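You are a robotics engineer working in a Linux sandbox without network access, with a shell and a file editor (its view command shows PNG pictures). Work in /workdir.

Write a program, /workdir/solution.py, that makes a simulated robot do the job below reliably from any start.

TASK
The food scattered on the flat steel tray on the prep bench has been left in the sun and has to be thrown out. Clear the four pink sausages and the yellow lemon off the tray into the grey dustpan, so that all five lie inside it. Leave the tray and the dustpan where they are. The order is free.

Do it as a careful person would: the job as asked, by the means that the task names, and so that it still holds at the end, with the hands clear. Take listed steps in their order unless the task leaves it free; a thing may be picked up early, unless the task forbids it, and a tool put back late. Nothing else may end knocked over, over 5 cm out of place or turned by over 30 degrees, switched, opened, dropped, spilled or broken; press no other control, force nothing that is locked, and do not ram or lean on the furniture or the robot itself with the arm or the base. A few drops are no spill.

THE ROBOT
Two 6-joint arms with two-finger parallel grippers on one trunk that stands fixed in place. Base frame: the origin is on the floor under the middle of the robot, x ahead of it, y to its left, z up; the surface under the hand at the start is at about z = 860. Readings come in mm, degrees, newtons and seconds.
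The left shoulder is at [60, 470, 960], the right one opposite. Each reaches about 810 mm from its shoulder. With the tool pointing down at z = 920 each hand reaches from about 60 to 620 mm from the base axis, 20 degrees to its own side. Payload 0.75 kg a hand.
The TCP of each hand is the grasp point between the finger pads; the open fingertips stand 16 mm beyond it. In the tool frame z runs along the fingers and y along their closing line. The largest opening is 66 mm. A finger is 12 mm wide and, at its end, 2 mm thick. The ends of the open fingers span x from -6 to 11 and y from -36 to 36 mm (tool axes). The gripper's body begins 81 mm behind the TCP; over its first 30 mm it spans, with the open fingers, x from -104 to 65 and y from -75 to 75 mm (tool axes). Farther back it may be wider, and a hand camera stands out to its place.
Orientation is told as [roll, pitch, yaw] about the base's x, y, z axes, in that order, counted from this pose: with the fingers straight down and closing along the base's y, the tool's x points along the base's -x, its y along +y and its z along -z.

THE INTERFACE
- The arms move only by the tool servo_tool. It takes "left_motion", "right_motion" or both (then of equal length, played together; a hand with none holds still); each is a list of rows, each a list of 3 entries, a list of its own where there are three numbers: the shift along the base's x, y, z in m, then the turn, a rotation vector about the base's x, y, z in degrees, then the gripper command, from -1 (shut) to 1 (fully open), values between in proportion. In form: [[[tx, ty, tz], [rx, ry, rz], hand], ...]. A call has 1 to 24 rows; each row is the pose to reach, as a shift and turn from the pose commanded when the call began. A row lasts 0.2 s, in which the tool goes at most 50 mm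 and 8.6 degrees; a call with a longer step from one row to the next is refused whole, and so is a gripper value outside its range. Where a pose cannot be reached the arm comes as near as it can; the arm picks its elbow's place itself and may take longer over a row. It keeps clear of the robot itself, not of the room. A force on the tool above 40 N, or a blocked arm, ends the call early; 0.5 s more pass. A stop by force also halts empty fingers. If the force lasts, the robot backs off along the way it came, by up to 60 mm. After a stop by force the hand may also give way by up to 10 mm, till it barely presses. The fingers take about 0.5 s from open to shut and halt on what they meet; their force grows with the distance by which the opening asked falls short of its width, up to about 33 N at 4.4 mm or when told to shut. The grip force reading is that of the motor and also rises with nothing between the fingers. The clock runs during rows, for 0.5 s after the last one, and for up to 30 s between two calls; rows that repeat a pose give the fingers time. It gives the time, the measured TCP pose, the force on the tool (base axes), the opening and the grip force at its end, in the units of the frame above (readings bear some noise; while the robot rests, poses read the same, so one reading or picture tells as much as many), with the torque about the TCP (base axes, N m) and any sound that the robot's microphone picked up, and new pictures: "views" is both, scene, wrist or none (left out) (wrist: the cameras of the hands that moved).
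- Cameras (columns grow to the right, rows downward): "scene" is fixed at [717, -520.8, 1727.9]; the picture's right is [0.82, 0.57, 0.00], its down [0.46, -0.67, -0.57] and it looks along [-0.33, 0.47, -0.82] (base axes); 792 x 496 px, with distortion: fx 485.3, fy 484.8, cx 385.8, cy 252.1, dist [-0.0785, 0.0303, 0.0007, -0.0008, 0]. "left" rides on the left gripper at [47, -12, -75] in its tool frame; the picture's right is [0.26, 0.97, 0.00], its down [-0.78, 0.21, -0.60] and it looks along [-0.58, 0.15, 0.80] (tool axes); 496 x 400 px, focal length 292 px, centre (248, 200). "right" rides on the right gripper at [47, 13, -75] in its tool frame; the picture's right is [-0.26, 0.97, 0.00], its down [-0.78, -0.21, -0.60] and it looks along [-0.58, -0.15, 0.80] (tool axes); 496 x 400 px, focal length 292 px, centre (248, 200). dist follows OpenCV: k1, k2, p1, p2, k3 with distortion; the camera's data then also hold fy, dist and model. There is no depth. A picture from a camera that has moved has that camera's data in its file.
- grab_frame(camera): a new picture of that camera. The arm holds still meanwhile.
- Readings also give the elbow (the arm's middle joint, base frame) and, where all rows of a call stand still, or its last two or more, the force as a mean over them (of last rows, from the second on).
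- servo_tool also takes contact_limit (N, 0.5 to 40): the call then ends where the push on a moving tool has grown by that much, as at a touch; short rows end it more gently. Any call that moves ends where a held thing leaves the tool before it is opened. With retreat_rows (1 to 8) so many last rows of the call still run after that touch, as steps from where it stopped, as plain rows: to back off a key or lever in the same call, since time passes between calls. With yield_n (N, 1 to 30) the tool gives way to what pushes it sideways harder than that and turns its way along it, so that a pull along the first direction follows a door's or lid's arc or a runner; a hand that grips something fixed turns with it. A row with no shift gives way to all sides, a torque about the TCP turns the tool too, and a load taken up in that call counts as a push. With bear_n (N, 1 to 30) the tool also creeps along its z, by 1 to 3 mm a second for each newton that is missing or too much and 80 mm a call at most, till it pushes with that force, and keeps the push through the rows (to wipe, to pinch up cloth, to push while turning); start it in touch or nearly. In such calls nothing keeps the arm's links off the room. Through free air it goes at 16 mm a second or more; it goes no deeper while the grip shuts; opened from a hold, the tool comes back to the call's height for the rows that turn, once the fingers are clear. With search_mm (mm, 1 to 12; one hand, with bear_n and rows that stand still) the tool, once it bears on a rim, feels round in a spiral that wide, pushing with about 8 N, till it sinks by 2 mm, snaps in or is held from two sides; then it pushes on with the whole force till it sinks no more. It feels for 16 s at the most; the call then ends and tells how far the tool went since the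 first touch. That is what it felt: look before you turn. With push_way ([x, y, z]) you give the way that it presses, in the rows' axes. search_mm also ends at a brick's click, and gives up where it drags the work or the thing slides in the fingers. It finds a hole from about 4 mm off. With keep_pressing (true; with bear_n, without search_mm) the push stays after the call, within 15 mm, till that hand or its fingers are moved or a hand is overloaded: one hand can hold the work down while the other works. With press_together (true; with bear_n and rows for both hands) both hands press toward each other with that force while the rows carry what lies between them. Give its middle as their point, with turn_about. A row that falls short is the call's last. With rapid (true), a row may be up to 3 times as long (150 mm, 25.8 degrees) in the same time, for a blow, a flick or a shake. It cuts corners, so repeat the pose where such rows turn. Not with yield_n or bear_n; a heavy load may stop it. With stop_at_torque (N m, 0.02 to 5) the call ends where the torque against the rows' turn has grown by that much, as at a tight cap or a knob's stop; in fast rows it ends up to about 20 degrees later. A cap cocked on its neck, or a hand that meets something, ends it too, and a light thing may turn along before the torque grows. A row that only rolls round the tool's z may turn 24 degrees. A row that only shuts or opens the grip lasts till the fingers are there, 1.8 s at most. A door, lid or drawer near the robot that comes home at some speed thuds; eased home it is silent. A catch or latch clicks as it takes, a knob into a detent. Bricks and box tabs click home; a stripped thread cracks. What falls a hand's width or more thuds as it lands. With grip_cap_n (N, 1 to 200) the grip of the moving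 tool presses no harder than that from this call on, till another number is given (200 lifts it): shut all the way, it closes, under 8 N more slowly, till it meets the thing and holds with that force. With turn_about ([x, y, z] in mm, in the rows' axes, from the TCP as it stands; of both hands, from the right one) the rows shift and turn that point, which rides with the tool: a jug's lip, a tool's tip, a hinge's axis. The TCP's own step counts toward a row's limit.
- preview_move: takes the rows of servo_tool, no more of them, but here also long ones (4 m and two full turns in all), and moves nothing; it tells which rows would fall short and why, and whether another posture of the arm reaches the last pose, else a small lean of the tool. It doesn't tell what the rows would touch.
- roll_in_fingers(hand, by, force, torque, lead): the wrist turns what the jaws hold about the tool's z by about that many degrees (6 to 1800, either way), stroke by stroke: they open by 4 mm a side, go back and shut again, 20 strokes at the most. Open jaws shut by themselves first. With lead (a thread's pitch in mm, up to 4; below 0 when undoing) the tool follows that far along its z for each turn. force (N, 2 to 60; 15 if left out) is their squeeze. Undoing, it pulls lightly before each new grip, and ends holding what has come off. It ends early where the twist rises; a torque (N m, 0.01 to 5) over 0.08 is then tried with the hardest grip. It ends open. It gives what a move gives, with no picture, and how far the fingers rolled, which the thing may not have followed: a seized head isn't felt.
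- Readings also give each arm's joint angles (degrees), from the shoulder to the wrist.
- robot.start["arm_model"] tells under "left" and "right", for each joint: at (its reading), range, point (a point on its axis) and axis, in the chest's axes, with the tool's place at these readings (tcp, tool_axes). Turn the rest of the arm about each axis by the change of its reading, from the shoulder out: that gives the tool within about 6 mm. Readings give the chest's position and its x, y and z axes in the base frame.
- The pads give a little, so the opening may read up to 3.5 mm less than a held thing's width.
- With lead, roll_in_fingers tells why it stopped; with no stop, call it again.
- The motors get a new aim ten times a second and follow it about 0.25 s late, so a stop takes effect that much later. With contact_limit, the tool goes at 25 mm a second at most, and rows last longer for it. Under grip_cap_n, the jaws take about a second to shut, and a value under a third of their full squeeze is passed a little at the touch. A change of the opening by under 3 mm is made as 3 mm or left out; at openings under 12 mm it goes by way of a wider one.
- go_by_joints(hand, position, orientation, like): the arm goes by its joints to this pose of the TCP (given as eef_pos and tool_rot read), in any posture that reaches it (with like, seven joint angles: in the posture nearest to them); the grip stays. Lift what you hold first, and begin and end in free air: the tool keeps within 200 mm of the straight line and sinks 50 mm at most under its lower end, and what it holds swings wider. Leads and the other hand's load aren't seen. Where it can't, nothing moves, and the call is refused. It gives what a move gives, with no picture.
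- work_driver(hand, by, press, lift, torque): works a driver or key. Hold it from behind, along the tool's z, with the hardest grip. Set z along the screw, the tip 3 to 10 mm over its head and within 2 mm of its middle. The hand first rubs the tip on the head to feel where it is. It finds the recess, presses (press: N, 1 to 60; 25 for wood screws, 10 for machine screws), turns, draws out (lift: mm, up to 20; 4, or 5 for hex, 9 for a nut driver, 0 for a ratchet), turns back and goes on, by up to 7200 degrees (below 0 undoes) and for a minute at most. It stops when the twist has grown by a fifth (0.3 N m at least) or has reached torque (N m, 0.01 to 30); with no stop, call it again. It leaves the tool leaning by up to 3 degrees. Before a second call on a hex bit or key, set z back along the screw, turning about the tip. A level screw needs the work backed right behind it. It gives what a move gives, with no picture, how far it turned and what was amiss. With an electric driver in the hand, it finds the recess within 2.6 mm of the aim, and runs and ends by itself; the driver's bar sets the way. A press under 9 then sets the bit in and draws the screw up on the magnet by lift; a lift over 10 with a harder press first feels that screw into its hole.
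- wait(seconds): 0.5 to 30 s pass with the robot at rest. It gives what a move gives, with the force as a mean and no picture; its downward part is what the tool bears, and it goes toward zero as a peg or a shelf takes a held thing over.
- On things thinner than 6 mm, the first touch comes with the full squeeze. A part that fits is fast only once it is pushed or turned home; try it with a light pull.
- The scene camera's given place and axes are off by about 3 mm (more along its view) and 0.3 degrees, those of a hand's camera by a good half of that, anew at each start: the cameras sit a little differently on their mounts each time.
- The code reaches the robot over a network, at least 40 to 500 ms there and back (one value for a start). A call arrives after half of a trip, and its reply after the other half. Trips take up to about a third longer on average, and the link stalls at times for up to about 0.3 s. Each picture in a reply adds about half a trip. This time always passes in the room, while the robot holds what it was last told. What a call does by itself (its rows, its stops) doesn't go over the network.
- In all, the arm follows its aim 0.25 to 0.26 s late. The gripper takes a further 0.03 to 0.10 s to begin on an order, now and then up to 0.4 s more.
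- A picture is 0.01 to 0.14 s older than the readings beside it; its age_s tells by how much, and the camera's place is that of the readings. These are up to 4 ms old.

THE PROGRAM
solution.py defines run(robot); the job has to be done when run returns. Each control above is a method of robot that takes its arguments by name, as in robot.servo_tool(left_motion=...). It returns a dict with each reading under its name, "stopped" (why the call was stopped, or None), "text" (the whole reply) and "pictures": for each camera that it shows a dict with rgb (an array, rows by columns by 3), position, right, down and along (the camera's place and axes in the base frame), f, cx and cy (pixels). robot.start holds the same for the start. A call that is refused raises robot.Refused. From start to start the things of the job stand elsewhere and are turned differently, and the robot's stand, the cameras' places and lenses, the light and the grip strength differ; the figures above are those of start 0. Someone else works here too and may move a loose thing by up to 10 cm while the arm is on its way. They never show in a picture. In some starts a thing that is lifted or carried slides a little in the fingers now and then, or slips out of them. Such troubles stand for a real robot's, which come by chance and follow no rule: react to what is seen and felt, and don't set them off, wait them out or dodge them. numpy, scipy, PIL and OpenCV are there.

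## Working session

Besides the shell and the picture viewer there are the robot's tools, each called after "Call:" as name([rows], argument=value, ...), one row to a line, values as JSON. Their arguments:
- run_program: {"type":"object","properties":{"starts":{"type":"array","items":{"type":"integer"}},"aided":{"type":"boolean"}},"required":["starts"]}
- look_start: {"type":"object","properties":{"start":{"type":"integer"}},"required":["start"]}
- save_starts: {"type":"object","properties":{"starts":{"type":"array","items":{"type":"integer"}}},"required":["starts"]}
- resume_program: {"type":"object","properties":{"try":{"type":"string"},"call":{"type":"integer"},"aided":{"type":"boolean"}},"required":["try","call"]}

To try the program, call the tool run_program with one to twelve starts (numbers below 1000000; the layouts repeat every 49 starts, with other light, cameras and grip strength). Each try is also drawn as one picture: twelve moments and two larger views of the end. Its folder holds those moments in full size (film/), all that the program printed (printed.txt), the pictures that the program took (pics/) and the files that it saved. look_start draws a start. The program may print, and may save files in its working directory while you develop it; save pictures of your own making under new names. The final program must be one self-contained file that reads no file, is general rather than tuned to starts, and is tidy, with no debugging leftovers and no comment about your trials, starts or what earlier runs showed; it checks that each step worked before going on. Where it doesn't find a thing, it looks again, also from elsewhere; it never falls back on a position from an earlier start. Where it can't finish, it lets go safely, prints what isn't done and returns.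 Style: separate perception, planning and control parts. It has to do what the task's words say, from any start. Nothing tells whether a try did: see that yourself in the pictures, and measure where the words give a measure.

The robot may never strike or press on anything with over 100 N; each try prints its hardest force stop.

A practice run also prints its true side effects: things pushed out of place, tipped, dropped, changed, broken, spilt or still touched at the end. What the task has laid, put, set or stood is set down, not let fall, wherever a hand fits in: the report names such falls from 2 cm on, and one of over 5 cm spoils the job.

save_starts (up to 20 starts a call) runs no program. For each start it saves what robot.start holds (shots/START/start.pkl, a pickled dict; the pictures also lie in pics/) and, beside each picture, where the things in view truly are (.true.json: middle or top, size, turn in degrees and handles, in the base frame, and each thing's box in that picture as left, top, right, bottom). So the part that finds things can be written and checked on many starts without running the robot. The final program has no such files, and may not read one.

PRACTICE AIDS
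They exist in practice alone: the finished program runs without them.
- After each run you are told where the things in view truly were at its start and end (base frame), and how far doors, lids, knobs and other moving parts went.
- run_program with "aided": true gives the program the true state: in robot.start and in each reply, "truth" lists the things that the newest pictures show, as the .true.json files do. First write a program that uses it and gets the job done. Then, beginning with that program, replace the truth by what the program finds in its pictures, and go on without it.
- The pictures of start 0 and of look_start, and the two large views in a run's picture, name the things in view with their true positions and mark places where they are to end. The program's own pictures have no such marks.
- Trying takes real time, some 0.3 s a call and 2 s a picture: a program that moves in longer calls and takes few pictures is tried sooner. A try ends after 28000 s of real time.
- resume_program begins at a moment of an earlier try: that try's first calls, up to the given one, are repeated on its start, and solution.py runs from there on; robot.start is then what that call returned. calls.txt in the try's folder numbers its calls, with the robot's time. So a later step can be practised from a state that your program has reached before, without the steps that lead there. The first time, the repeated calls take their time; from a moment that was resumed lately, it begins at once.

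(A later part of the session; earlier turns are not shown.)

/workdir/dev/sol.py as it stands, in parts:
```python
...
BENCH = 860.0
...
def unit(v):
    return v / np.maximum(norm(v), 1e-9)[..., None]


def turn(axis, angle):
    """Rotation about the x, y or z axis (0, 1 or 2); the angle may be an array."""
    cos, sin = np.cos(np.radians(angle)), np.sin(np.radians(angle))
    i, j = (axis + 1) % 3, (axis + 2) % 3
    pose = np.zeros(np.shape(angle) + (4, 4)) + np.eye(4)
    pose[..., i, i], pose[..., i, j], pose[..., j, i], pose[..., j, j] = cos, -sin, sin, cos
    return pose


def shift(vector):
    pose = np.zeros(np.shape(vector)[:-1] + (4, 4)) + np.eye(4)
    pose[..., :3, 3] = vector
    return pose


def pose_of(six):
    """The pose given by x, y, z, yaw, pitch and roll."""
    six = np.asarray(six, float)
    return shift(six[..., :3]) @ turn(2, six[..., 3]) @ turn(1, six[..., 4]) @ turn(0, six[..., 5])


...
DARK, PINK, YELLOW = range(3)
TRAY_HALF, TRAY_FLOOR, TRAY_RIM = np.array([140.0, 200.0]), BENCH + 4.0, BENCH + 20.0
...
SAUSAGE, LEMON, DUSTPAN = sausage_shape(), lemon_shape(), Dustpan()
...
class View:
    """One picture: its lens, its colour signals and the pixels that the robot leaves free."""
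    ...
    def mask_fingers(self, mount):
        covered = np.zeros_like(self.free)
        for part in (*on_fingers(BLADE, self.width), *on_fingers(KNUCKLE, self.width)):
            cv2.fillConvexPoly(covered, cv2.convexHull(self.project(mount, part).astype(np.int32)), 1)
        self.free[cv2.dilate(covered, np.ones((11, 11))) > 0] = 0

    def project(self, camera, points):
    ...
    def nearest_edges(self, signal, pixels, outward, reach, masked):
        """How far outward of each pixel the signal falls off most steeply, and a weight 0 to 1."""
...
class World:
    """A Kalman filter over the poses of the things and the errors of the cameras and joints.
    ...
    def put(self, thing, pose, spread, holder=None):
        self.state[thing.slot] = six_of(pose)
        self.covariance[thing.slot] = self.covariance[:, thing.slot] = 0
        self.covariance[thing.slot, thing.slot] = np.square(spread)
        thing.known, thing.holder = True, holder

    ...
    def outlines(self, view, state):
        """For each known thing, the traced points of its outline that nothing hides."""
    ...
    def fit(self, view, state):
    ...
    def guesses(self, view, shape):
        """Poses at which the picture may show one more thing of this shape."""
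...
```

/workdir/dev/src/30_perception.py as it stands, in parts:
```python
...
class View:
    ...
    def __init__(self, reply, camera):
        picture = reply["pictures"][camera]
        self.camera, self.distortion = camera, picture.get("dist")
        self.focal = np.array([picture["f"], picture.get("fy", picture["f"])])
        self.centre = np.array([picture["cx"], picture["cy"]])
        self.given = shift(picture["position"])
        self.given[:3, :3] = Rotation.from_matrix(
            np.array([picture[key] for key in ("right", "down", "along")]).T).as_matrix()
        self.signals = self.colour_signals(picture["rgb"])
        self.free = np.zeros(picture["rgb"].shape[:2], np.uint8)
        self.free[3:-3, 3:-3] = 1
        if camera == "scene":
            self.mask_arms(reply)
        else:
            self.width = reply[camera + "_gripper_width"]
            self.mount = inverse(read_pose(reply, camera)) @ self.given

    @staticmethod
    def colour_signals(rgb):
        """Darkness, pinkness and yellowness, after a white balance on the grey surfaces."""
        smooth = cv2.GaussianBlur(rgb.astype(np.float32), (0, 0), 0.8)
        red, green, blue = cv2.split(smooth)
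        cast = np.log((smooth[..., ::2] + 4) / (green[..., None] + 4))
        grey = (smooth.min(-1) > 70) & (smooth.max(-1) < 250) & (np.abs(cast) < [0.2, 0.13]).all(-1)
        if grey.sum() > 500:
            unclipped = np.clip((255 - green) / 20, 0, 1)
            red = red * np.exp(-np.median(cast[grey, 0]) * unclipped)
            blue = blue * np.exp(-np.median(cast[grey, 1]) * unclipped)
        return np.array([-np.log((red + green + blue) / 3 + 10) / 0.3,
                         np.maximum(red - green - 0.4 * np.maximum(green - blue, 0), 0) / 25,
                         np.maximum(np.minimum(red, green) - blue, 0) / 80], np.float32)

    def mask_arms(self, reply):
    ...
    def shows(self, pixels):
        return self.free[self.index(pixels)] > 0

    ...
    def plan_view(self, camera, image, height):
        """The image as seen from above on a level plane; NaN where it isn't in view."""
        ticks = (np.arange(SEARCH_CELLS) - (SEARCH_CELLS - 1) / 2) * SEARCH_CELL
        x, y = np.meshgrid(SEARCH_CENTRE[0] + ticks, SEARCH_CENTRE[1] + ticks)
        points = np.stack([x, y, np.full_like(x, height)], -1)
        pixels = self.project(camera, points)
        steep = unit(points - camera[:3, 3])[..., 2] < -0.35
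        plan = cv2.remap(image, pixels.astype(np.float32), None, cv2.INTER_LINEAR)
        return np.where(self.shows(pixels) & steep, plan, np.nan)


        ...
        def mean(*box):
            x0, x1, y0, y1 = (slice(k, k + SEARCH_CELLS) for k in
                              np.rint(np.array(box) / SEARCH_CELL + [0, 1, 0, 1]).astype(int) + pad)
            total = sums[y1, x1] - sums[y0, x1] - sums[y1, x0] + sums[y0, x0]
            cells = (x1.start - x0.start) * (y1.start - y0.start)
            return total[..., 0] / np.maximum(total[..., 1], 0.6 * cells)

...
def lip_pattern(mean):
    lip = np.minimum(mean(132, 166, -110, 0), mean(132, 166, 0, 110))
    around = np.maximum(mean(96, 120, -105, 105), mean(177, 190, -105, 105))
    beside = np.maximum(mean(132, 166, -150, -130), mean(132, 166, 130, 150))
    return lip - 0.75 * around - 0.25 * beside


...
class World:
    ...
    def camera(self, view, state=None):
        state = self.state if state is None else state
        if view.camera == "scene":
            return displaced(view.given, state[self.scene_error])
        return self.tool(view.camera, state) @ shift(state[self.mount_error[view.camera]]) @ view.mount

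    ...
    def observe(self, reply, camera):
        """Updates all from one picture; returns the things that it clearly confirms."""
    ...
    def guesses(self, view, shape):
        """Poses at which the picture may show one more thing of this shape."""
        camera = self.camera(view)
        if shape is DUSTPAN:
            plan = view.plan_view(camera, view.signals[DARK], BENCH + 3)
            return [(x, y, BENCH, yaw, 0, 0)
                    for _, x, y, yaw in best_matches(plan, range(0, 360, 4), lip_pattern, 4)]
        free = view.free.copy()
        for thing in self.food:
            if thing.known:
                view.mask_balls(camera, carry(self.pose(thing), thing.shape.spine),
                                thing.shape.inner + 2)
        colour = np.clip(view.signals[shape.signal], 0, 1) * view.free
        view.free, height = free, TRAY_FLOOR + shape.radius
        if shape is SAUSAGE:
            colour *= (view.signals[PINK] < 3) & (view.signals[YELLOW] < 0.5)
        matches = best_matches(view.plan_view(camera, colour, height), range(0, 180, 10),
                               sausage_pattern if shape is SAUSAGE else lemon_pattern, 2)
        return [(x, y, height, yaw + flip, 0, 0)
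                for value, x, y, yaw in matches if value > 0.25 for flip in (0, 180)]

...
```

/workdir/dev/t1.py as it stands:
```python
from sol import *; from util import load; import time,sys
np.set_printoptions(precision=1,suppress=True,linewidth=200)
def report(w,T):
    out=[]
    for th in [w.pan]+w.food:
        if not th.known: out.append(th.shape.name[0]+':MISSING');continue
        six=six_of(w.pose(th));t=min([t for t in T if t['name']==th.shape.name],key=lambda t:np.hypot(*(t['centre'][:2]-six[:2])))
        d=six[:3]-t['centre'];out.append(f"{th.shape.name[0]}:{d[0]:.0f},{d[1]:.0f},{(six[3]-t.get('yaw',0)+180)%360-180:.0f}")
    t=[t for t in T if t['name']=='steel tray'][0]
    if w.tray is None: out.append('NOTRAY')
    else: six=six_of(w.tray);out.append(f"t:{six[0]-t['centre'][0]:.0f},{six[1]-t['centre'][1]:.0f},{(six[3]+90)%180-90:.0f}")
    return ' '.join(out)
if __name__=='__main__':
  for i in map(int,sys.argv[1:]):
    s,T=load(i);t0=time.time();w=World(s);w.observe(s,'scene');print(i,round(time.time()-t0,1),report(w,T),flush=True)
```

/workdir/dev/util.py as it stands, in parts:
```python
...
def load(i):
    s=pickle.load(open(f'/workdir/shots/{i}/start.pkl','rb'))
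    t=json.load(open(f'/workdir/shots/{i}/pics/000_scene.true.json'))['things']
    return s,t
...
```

```bash
cd /workdir/dev; cat > dbg.py <<'EOF'
from sol import *
def draw(w,reply,cam,state=None,scale=1):
    v=View(reply,cam);state=w.state if state is None else state
    if cam!='scene': v.mask_fingers(shift(state[w.mount_error[cam]])@v.mount)
    im=reply['pictures'][cam]['rgb'][...,::-1].copy();im[v.free==0]=im[v.free==0]*0.6+np.array([60,0,0])
    im=cv2.resize(im,None,fx=scale,fy=scale,interpolation=cv2.INTER_CUBIC)
    for th,P,uv,n,g in w.outlines(v,state):
        off,wt=v.nearest_edges(th.shape.signal,uv,n,3,True)
        for u,a,o in zip(uv,wt,off): cv2.circle(im,tuple(int(round(((x+.5)*scale-.5)*8)) for x in u),8,(0,200,0) if a>0.4 and abs(o)<(1 if cam=='scene' else 2.5) else (0,0,255),-1,cv2.LINE_AA,3)
    return im
def sheet(ims,n,f='/workdir/dev/m0.png'):
    h=max(i.shape[0] for i in ims);w=max(i.shape[1] for i in ims);ims=[np.pad(i,((0,h-i.shape[0]),(0,w-i.shape[1]),(0,0))) for i in ims];ims+=[ims[0]*0]*(-len(ims)%n)
    cv2.imwrite(f,np.vstack([np.hstack(ims[j:j+n]) for j in range(0,len(ims),n)]))
EOF
cat > t2.py <<'EOF'
from dbg import *; from util import load; import sys
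np.set_printoptions(precision=1,suppress=True,linewidth=200)
ims=[]
for i in map(int,sys.argv[1:]):
    s,T=load(i);w=World(s);v=View(s,'scene');t=[t for t in T if t['name']=='dustpan'][0];res=[]
    for g in w.guesses(v,DUSTPAN):
        w.put(w.pan,pose_of(g),w.FLAT);f=w.fit(v,w.state);res.append((f.matched.get(w.pan,0),f));print(i,np.array(g)[[0,1,3]]-[*t['centre'][:2],t['yaw']],f.state[w.pan.slot][[0,1,3]]-[*t['centre'][:2],t['yaw']],f.seen.get(w.pan),round(f.matched.get(w.pan,0)))
    f=max(res,key=lambda r:r[0])[1];im=draw(w,s,'scene',f.state,2);u=(v.project(v.given,np.array([t['centre']]))[0]*2).astype(int);x=np.clip(u[0]-330,0,1584-560);y=np.clip(u[1]-220,0,992-440);ims.append(im[y:y+440,x:x+560])
sheet(ims,3)
EOF
python t2.py 0 1 3 10 16 22
```

```text
0 [-413.1  156.9   79. ] [-429.2  149.1   73.9] 109 8
0 [-424.3  127.    71. ] [-433.6  119.5   68.1] 115 5
0 [-403.8  189.8   87. ] [-404.1  179.3   88.2] 121 5
0 [-444.3  107.    63. ] [-444.2  116.2   63.4] 109 10
1 [-567.4  238.8   95. ] [-556.6  238.8 -268.4] 85 11
1 [-572.2  207.6   87. ] [-572.2  207.6   87. ] 109 0
1 [-539.  -202.8   95. ] [-542.4 -207.1 -264.8] 112 14
1 [-554.  -183.2  103. ] [-543.7 -196.1 -261.4] 114 8
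3 [ 17.1 304.9 179. ] [   7.4  301.8 -179.8] 170 52
3 [ 6.7  7.6 -1. ] [3.6 3.7 0.2] 170 153
3 [-728.5  418.2    7. ] [-731.8  424.1    2.5] 113 24
3 [-29.3 301.8 183. ] [ -26.6  301.1 -179.7] 170 60
10 [-501.1 -162.5  129. ] [-498.4 -160.7 -236.7] 115 4
10 [-481.9 -180.2  121. ] [-481.5 -178.5 -241.6] 115 4
10 [-445.1 -244.8  105. ] [-449.4 -245.5 -252.9] 95 11
10 [-461.4 -202.8  113. ] [-463.8 -204.8 -242.6] 100 11
16 [  2.1   1.  361. ] [ 3.5  0.6 -0.5] 171 167
16 [  -8.2 -293.8  181. ] [ -18.6 -299.4  179.1] 147 26
16 [-22.8   4.4 361. ] [-19.4   2.2  -0.7] 171 97
16 [ -33.1 -290.4  181. ] [ -33.5 -297.1  179.4] 153 24
22 [-512.1  232.7   81. ] [-500.9  237.    88.3] 118 21
22 [-511.9  269.7   85. ] [-505.2  266.3   90.8] 109 16
22 [-577.1  321.1  129. ] [-577.5  321.  -227.3] 86 9
22 [-803.3  143.9  -55. ] [-811.3  152.8  -51.5] 70 8
```

View /workdir/dev/m0.png

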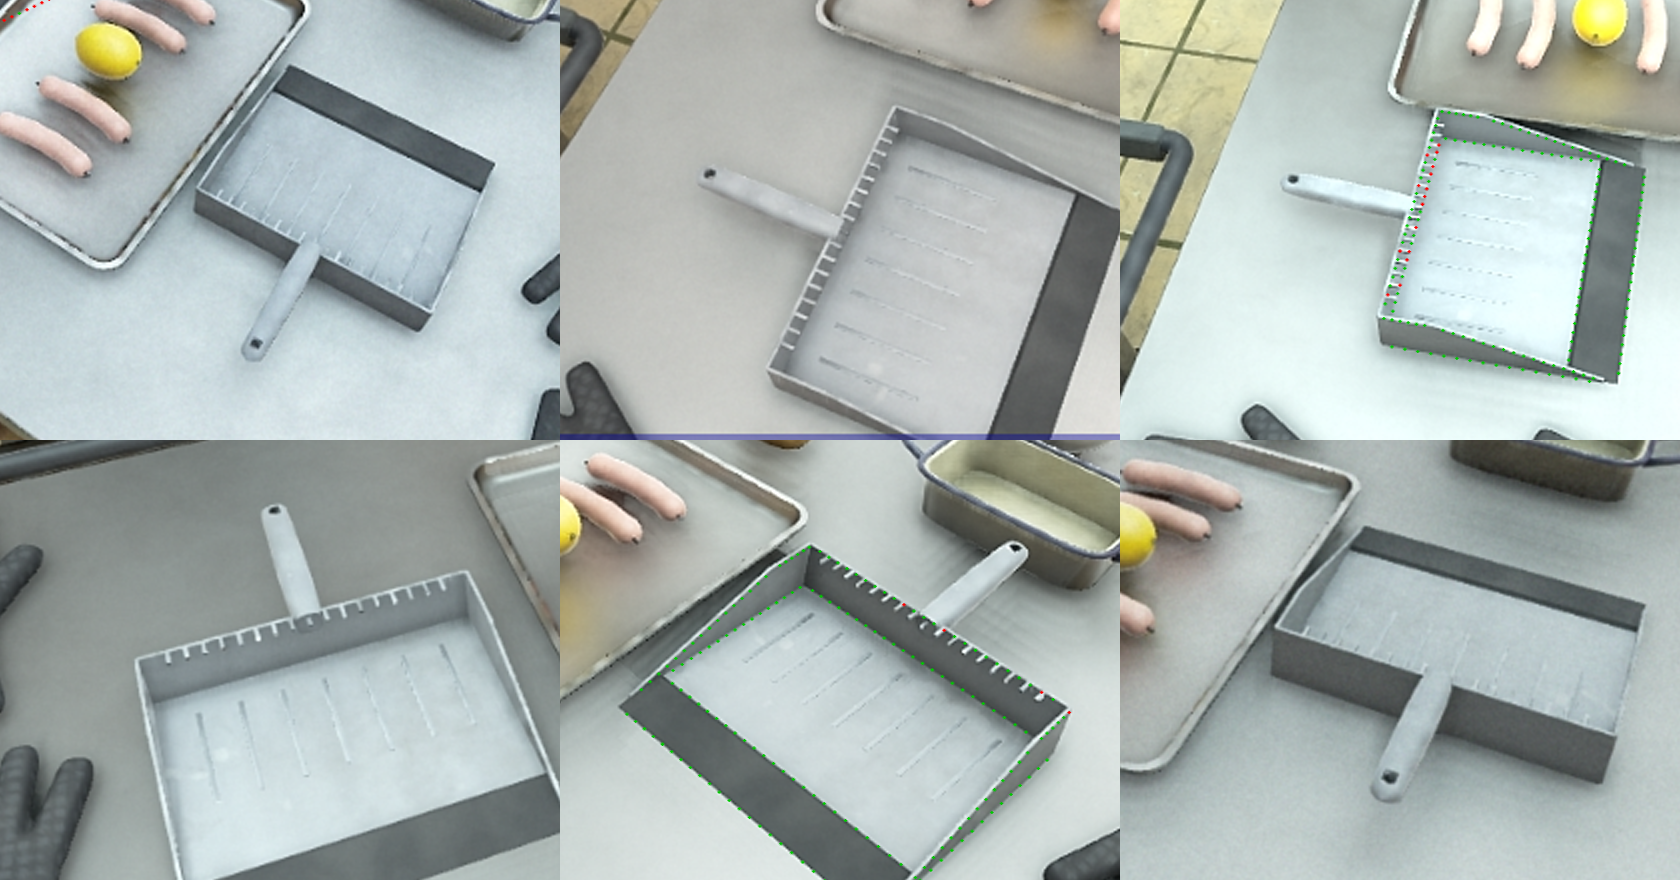

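```bash
cd /workdir/dev; python - <<'EOF'
import re
p='src/30_perception.py';s=open(p).read()
s=s.replace('''        self.signals = self.colour_signals(picture["rgb"])
''','''        red, green, blue = self.balanced(picture["rgb"])
        self.signals = np.array([-np.log((red + green + blue) / 3 + 10) / 0.3,
                                 np.maximum(red - green - 0.4 * np.maximum(green - blue, 0), 0) / 25,
                                 np.maximum(np.minimum(red, green) - blue, 0) / 80], np.float32)
        redness, warmth = np.log((red + 5) / (green + 5)), np.log((green + 5) / (blue + 5))
        self.tints = {PINK: ramp(self.signals[PINK], 0.15, 0.6) * ramp(redness, 0.5, 0.38)
                      * ramp(warmth - 0.6 * redness, 0.14, 0.06),
                      YELLOW: ramp(warmth - 2 * np.abs(redness - 0.07), 0.25, 0.6)}
''')
s=s.replace('''    def colour_signals(rgb):
        """Darkness, pinkness and yellowness, after a white balance on the grey surfaces."""''','''    def balanced(rgb):
        """The smoothed colour channels, after a white balance on the grey surfaces."""''')
s=s.replace('''        return np.array([-np.log((red + green + blue) / 3 + 10) / 0.3,
                         np.maximum(red - green - 0.4 * np.maximum(green - blue, 0), 0) / 25,
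                         np.maximum(np.minimum(red, green) - blue, 0) / 80], np.float32)
''','''        return red, green, blue
''')
s=s.replace('''            plan = view.plan_view(camera, view.signals[DARK], BENCH + 3)
''','''            plan = view.plan_view(camera, view.signals[DARK], BENCH + 3)
            plan = np.clip(plan - np.median(view.signals[DARK]), -3, 3)
''')
s=s.replace('''        colour = np.clip(view.signals[shape.signal], 0, 1) * view.free
        view.free, height = free, TRAY_FLOOR + shape.radius
        if shape is SAUSAGE:
            colour *= (view.signals[PINK] < 3) & (view.signals[YELLOW] < 0.5)
''','''        colour = view.tints[shape.signal] * view.free
        view.free, height = free, TRAY_FLOOR + shape.radius
''')
s=s.replace('''    return lip - 0.75 * around - 0.25 * beside''','''    return np.minimum(lip - around, lip - beside + 0.5)''')
s=s.replace('''        steep = unit(points - camera[:3, 3])[..., 2] < -0.35
''','''        usable = self.shows(pixels) & (x > 130) & (unit(points - camera[:3, 3])[..., 2] < -0.35)
''').replace("np.where(self.shows(pixels) & steep, plan, np.nan)","np.where(usable, plan, np.nan)")
open(p,'w').write(s)
p='src/10_geometry.py';s=open(p).read()
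s=s.replace('''def turn(axis''','''def ramp(value, zero, one):
    return np.clip((value - zero) / (one - zero), 0, 1)


def turn(axis''')
open(p,'w').write(s)
EOF
cat src/*.py > sol.py
export OMP_NUM_THREADS=1 OPENBLAS_NUM_THREADS=1; python t1.py $(seq 0 14) > o1.txt & python t1.py $(seq 15 29) > o2.txt; wait; cat o1.txt o2.txt
cat > t3.py <<'EOF'
from dbg import *; from util import load; import sys
ims=[]
for i in map(int,sys.argv[1:]):
    s,T=load(i);w=World(s);w.observe(s,'scene');v=View(s,'scene');t=[t for t in T if t['name']=='steel tray'][0]
    im=draw(w,s,'scene',None,2);u=(v.project(v.given,np.array([t['centre']]))[0]*2).astype(int);x=np.clip(u[0]-250,0,1584-500);y=np.clip(u[1]-200,0,992-400);ims.append(im[y:y+400,x:x+500])
sheet(ims,3)
EOF
python t3.py 3 10 16 22 24 5
```

```text
0 5.3 d:-18,2,-0 s:-4,5,-0 s:-4,5,0 s:-4,3,0 s:-4,4,0 l:-6,5,1 t:-1,-1,0
1 5.4 d:-1,-11,0 s:0,-13,0 s:1,-13,0 s:0,-13,0 s:0,-13,0 l:-1,-12,-1 t:4,-11,0
2 5.6 d:-7,6,0 s:-8,7,-1 s:-7,6,0 s:-6,6,0 s:-7,7,-0 l:-9,8,1 t:-4,1,0
3 5.5 d:MISSING s:-144,19,88 s:-145,-12,89 s:-156,32,-88 s:-10,-1,0 l:-10,-0,6 t:-1,-1,0
4 5.5 d:1,1,0 s:0,2,-0 s:0,2,-0 s:1,2,-0 s:0,1,0 l:13,2,-178 t:9,-1,0
5 5.4 d:2,-0,-1 s:2,1,-0 s:3,0,-0 s:1,0,-0 s:0,0,-0 l:-0,2,-5 t:11,4,0
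6 5.1 d:MISSING s:2,1,0 s:4,1,-0 s:4,1,-0 s:2,1,-0 l:0,1,-5 t:24,4,0
7 5.6 d:-10,2,-1 s:-12,6,0 s:-12,6,-1 s:-12,5,-0 s:-12,5,-0 l:-13,5,10 t:-9,-1,0
8 5.6 d:0,2,1 s:-0,-0,-0 s:-0,-1,-0 s:-1,-1,-0 s:-2,-1,-0 l:-4,-0,-6 t:14,4,0
9 5.8 d:5,2,-0 s:7,1,-0 s:7,1,0 s:7,2,0 s:7,2,-0 l:3,4,0 t:14,-1,0
10 5.9 d:6,5,-1 s:6,4,-1 s:MISSING s:MISSING s:MISSING l:4,-3,9 t:9,24,0
11 5.3 d:MISSING s:5,-5,0 s:5,-5,0 s:4,-6,0 s:4,-5,0 l:17,-4,-178 t:21,-4,0
12 5.6 d:-3,1,0 s:-3,1,-0 s:-1,1,-0 s:-3,1,0 s:-1,1,-0 l:9,1,172 t:9,4,0
13 5.8 d:1,-2,-0 s:0,-3,0 s:0,-4,0 s:0,-3,-0 s:MISSING l:-2,-3,-4 t:11,4,0
14 5.9 d:3,-4,0 s:0,-4,-0 s:1,-4,-0 s:1,-5,0 s:0,-4,0 l:5,-4,-1 t:16,-6,0
15 5.3 d:2,-3,-0 s:3,-3,0 s:3,-3,-0 s:4,-3,0 s:4,-3,0 l:14,-2,-180 t:11,-4,0
16 5.4 d:1,2,-0 s:-0,4,-0 s:-1,5,-0 s:-0,4,0 s:-1,5,3 l:5,1,-3 t:11,-6,0
17 5.6 d:-29,1,0 s:-3,5,-0 s:-3,4,0 s:-3,5,0 s:-3,4,0 l:-6,6,2 t:4,4,0
18 6.0 d:-3,-3,-0 s:-5,-3,-0 s:-4,-3,0 s:-4,-4,0 s:-4,-4,0 l:-7,-2,-1 t:1,-9,0
19 5.6 d:MISSING s:-0,2,-0 s:0,2,-0 s:0,2,-0 s:MISSING l:-3,-1,2 t:14,11,0
20 5.4 d:-1,4,0 s:-0,3,0 s:-0,3,-0 s:-1,2,0 s:MISSING l:1,1,178 t:11,14,0
21 5.7 d:2,5,0 s:0,5,0 s:-0,4,1 s:0,6,-0 s:0,6,1 l:MISSING t:11,-4,0
22 5.8 d:-7,4,0 s:-10,6,1 s:-11,9,-0 s:-11,8,2 s:-10,5,1 l:MISSING t:-4,-11,0
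23 5.3 d:MISSING s:7,3,0 s:6,2,0 s:6,2,-0 s:7,3,0 l:16,2,172 t:9,6,0
24 5.9 d:-6,1,-1 s:-7,5,-0 s:-8,6,-1 s:-8,5,0 s:-7,4,1 l:-7,-0,13 t:-4,-11,0
25 5.5 d:2,-0,-0 s:3,-1,0 s:3,-1,-0 s:3,-1,-0 s:2,-1,0 l:16,-2,178 t:9,-4,0
26 5.6 d:-3,1,1 s:-5,1,-0 s:-4,1,0 s:-5,0,1 s:-4,0,0 l:7,0,-180 t:4,-4,0
27 5.6 d:-0,0,-0 s:0,1,-0 s:0,1,-0 s:0,0,0 s:0,0,0 l:-2,1,2 t:4,-4,0
28 5.7 d:3,-1,0 s:3,-1,-1 s:3,-2,-0 s:3,-2,-1 s:3,-2,-0 l:2,-1,-7 t:4,1,0
29 5.9 d:-20,6,0 s:-6,9,-0 s:-6,8,0 s:-6,7,0 s:-6,6,0 l:-9,9,0 t:-1,1,0
```

View /workdir/dev/m0.png

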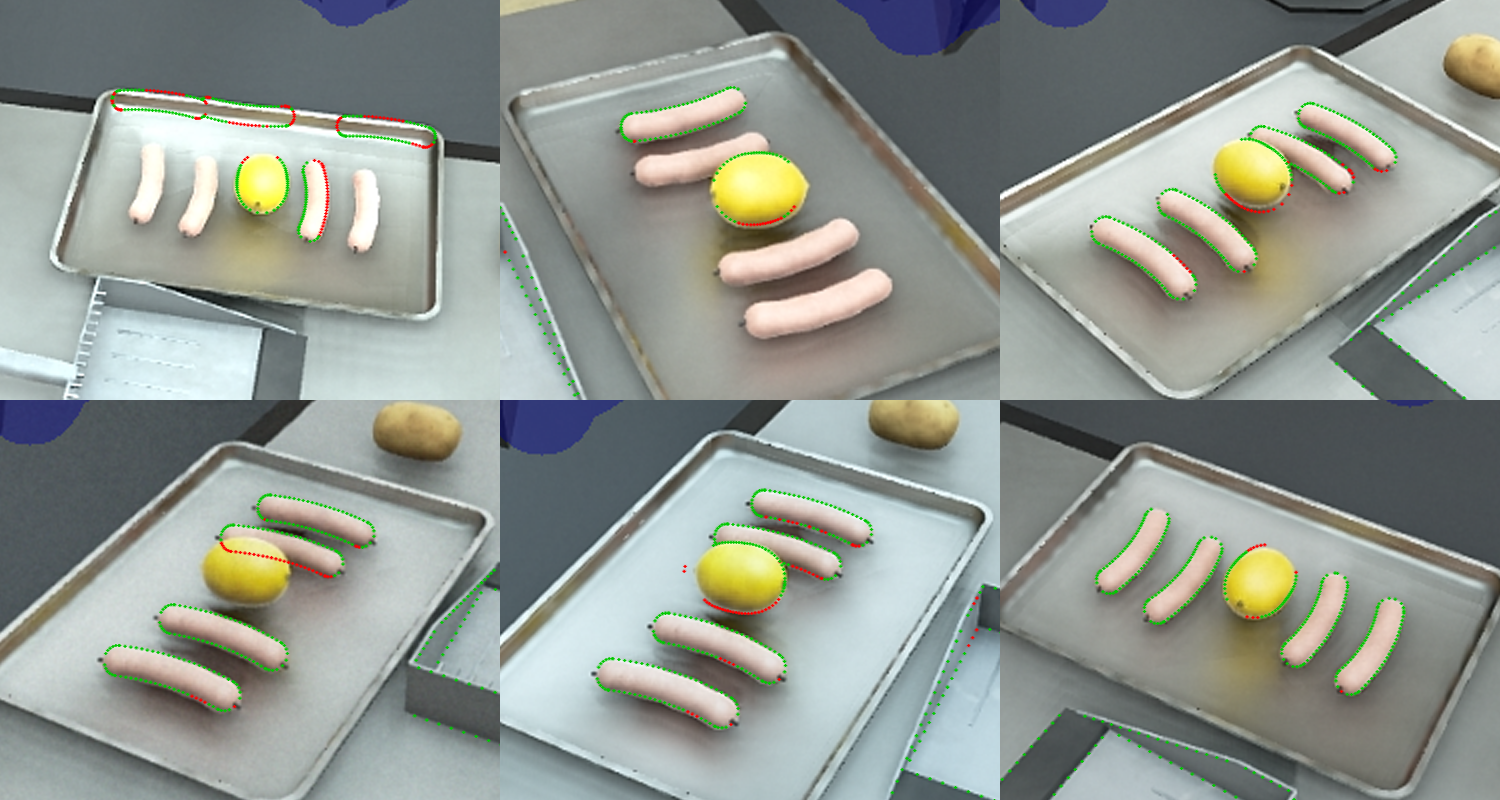

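```bash
cd /workdir/dev; cat > t4.py <<'EOF'
from dbg import *; from util import load; import sys
np.set_printoptions(precision=0,suppress=True,linewidth=200)
rows=[]
for i in range(30):
    s,T=load(i)
    for h in HANDS:
        rgb=s['pictures'][h]['rgb'];v=View(s,h);m=(v.signals[PINK]>0.25)&(v.signals[YELLOW]<0.4);m[200:]=0
        rows.append((np.mean(rgb[m][:,0]>=252) if m.sum() else 0,np.median(rgb[m][:,0]) if m.sum() else 0,i,h,np.median(rgb[m],0),np.median(v.signals[PINK][m]),rgb))
rows.sort(key=lambda r:(-r[0],-r[1]))
for r in rows[:5]+rows[-3:]: print(round(r[0],2),r[2:6])
sheet([r[6][:300,:,::-1] for r in rows[:6]+rows[-3:]],3)
s,T=load(3);v=View(s,'scene')
for t in T:
    if t['name']=='sausage':
        u=v.project(v.given,np.array([t['centre']]))[0].astype(int);print(s['pictures']['scene']['rgb'][u[1],u[0]-9:u[0]+10:2].tolist())
EOF
python t4.py
```

```text
0.36 (2, 'right', array([239., 210., 199.]), np.float32(1.1021371))
0.22 (13, 'right', array([233., 205., 191.]), np.float32(1.3035623))
0.2 (21, 'left', array([234., 208., 192.]), np.float32(1.2617443))
0.2 (14, 'right', array([240., 211., 192.]), np.float32(1.12146))
0.19 (3, 'left', array([231., 207., 196.]), np.float32(1.2947738))
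0.0 (6, 'left', array([187., 161., 146.]), np.float32(0.8795733))
0.0 (23, 'left', array([181., 172., 163.]), np.float32(1.0998526))
0.0 (4, 'left', array([167., 146., 138.]), np.float32(0.8884133))
[[183, 192, 184], [174, 184, 176], [169, 177, 169], [154, 154, 146], [255, 251, 237], [255, 255, 244], [255, 255, 250], [255, 253, 241], [254, 243, 226], [184, 176, 165]]
[[168, 176, 168], [165, 173, 165], [161, 168, 159], [152, 153, 144], [254, 241, 227], [254, 245, 228], [255, 254, 238], [255, 255, 237], [253, 243, 221], [197, 187, 167]]
[[160, 166, 156], [162, 170, 162], [162, 169, 163], [157, 162, 155], [236, 219, 203], [251, 223, 200], [254, 242, 221], [255, 253, 235], [254, 254, 237], [255, 255, 247]]
[[171, 177, 170], [169, 176, 169], [162, 169, 161], [157, 160, 152], [255, 236, 221], [254, 234, 214], [255, 253, 241], [255, 255, 251], [255, 254, 252], [255, 255, 255]]
```

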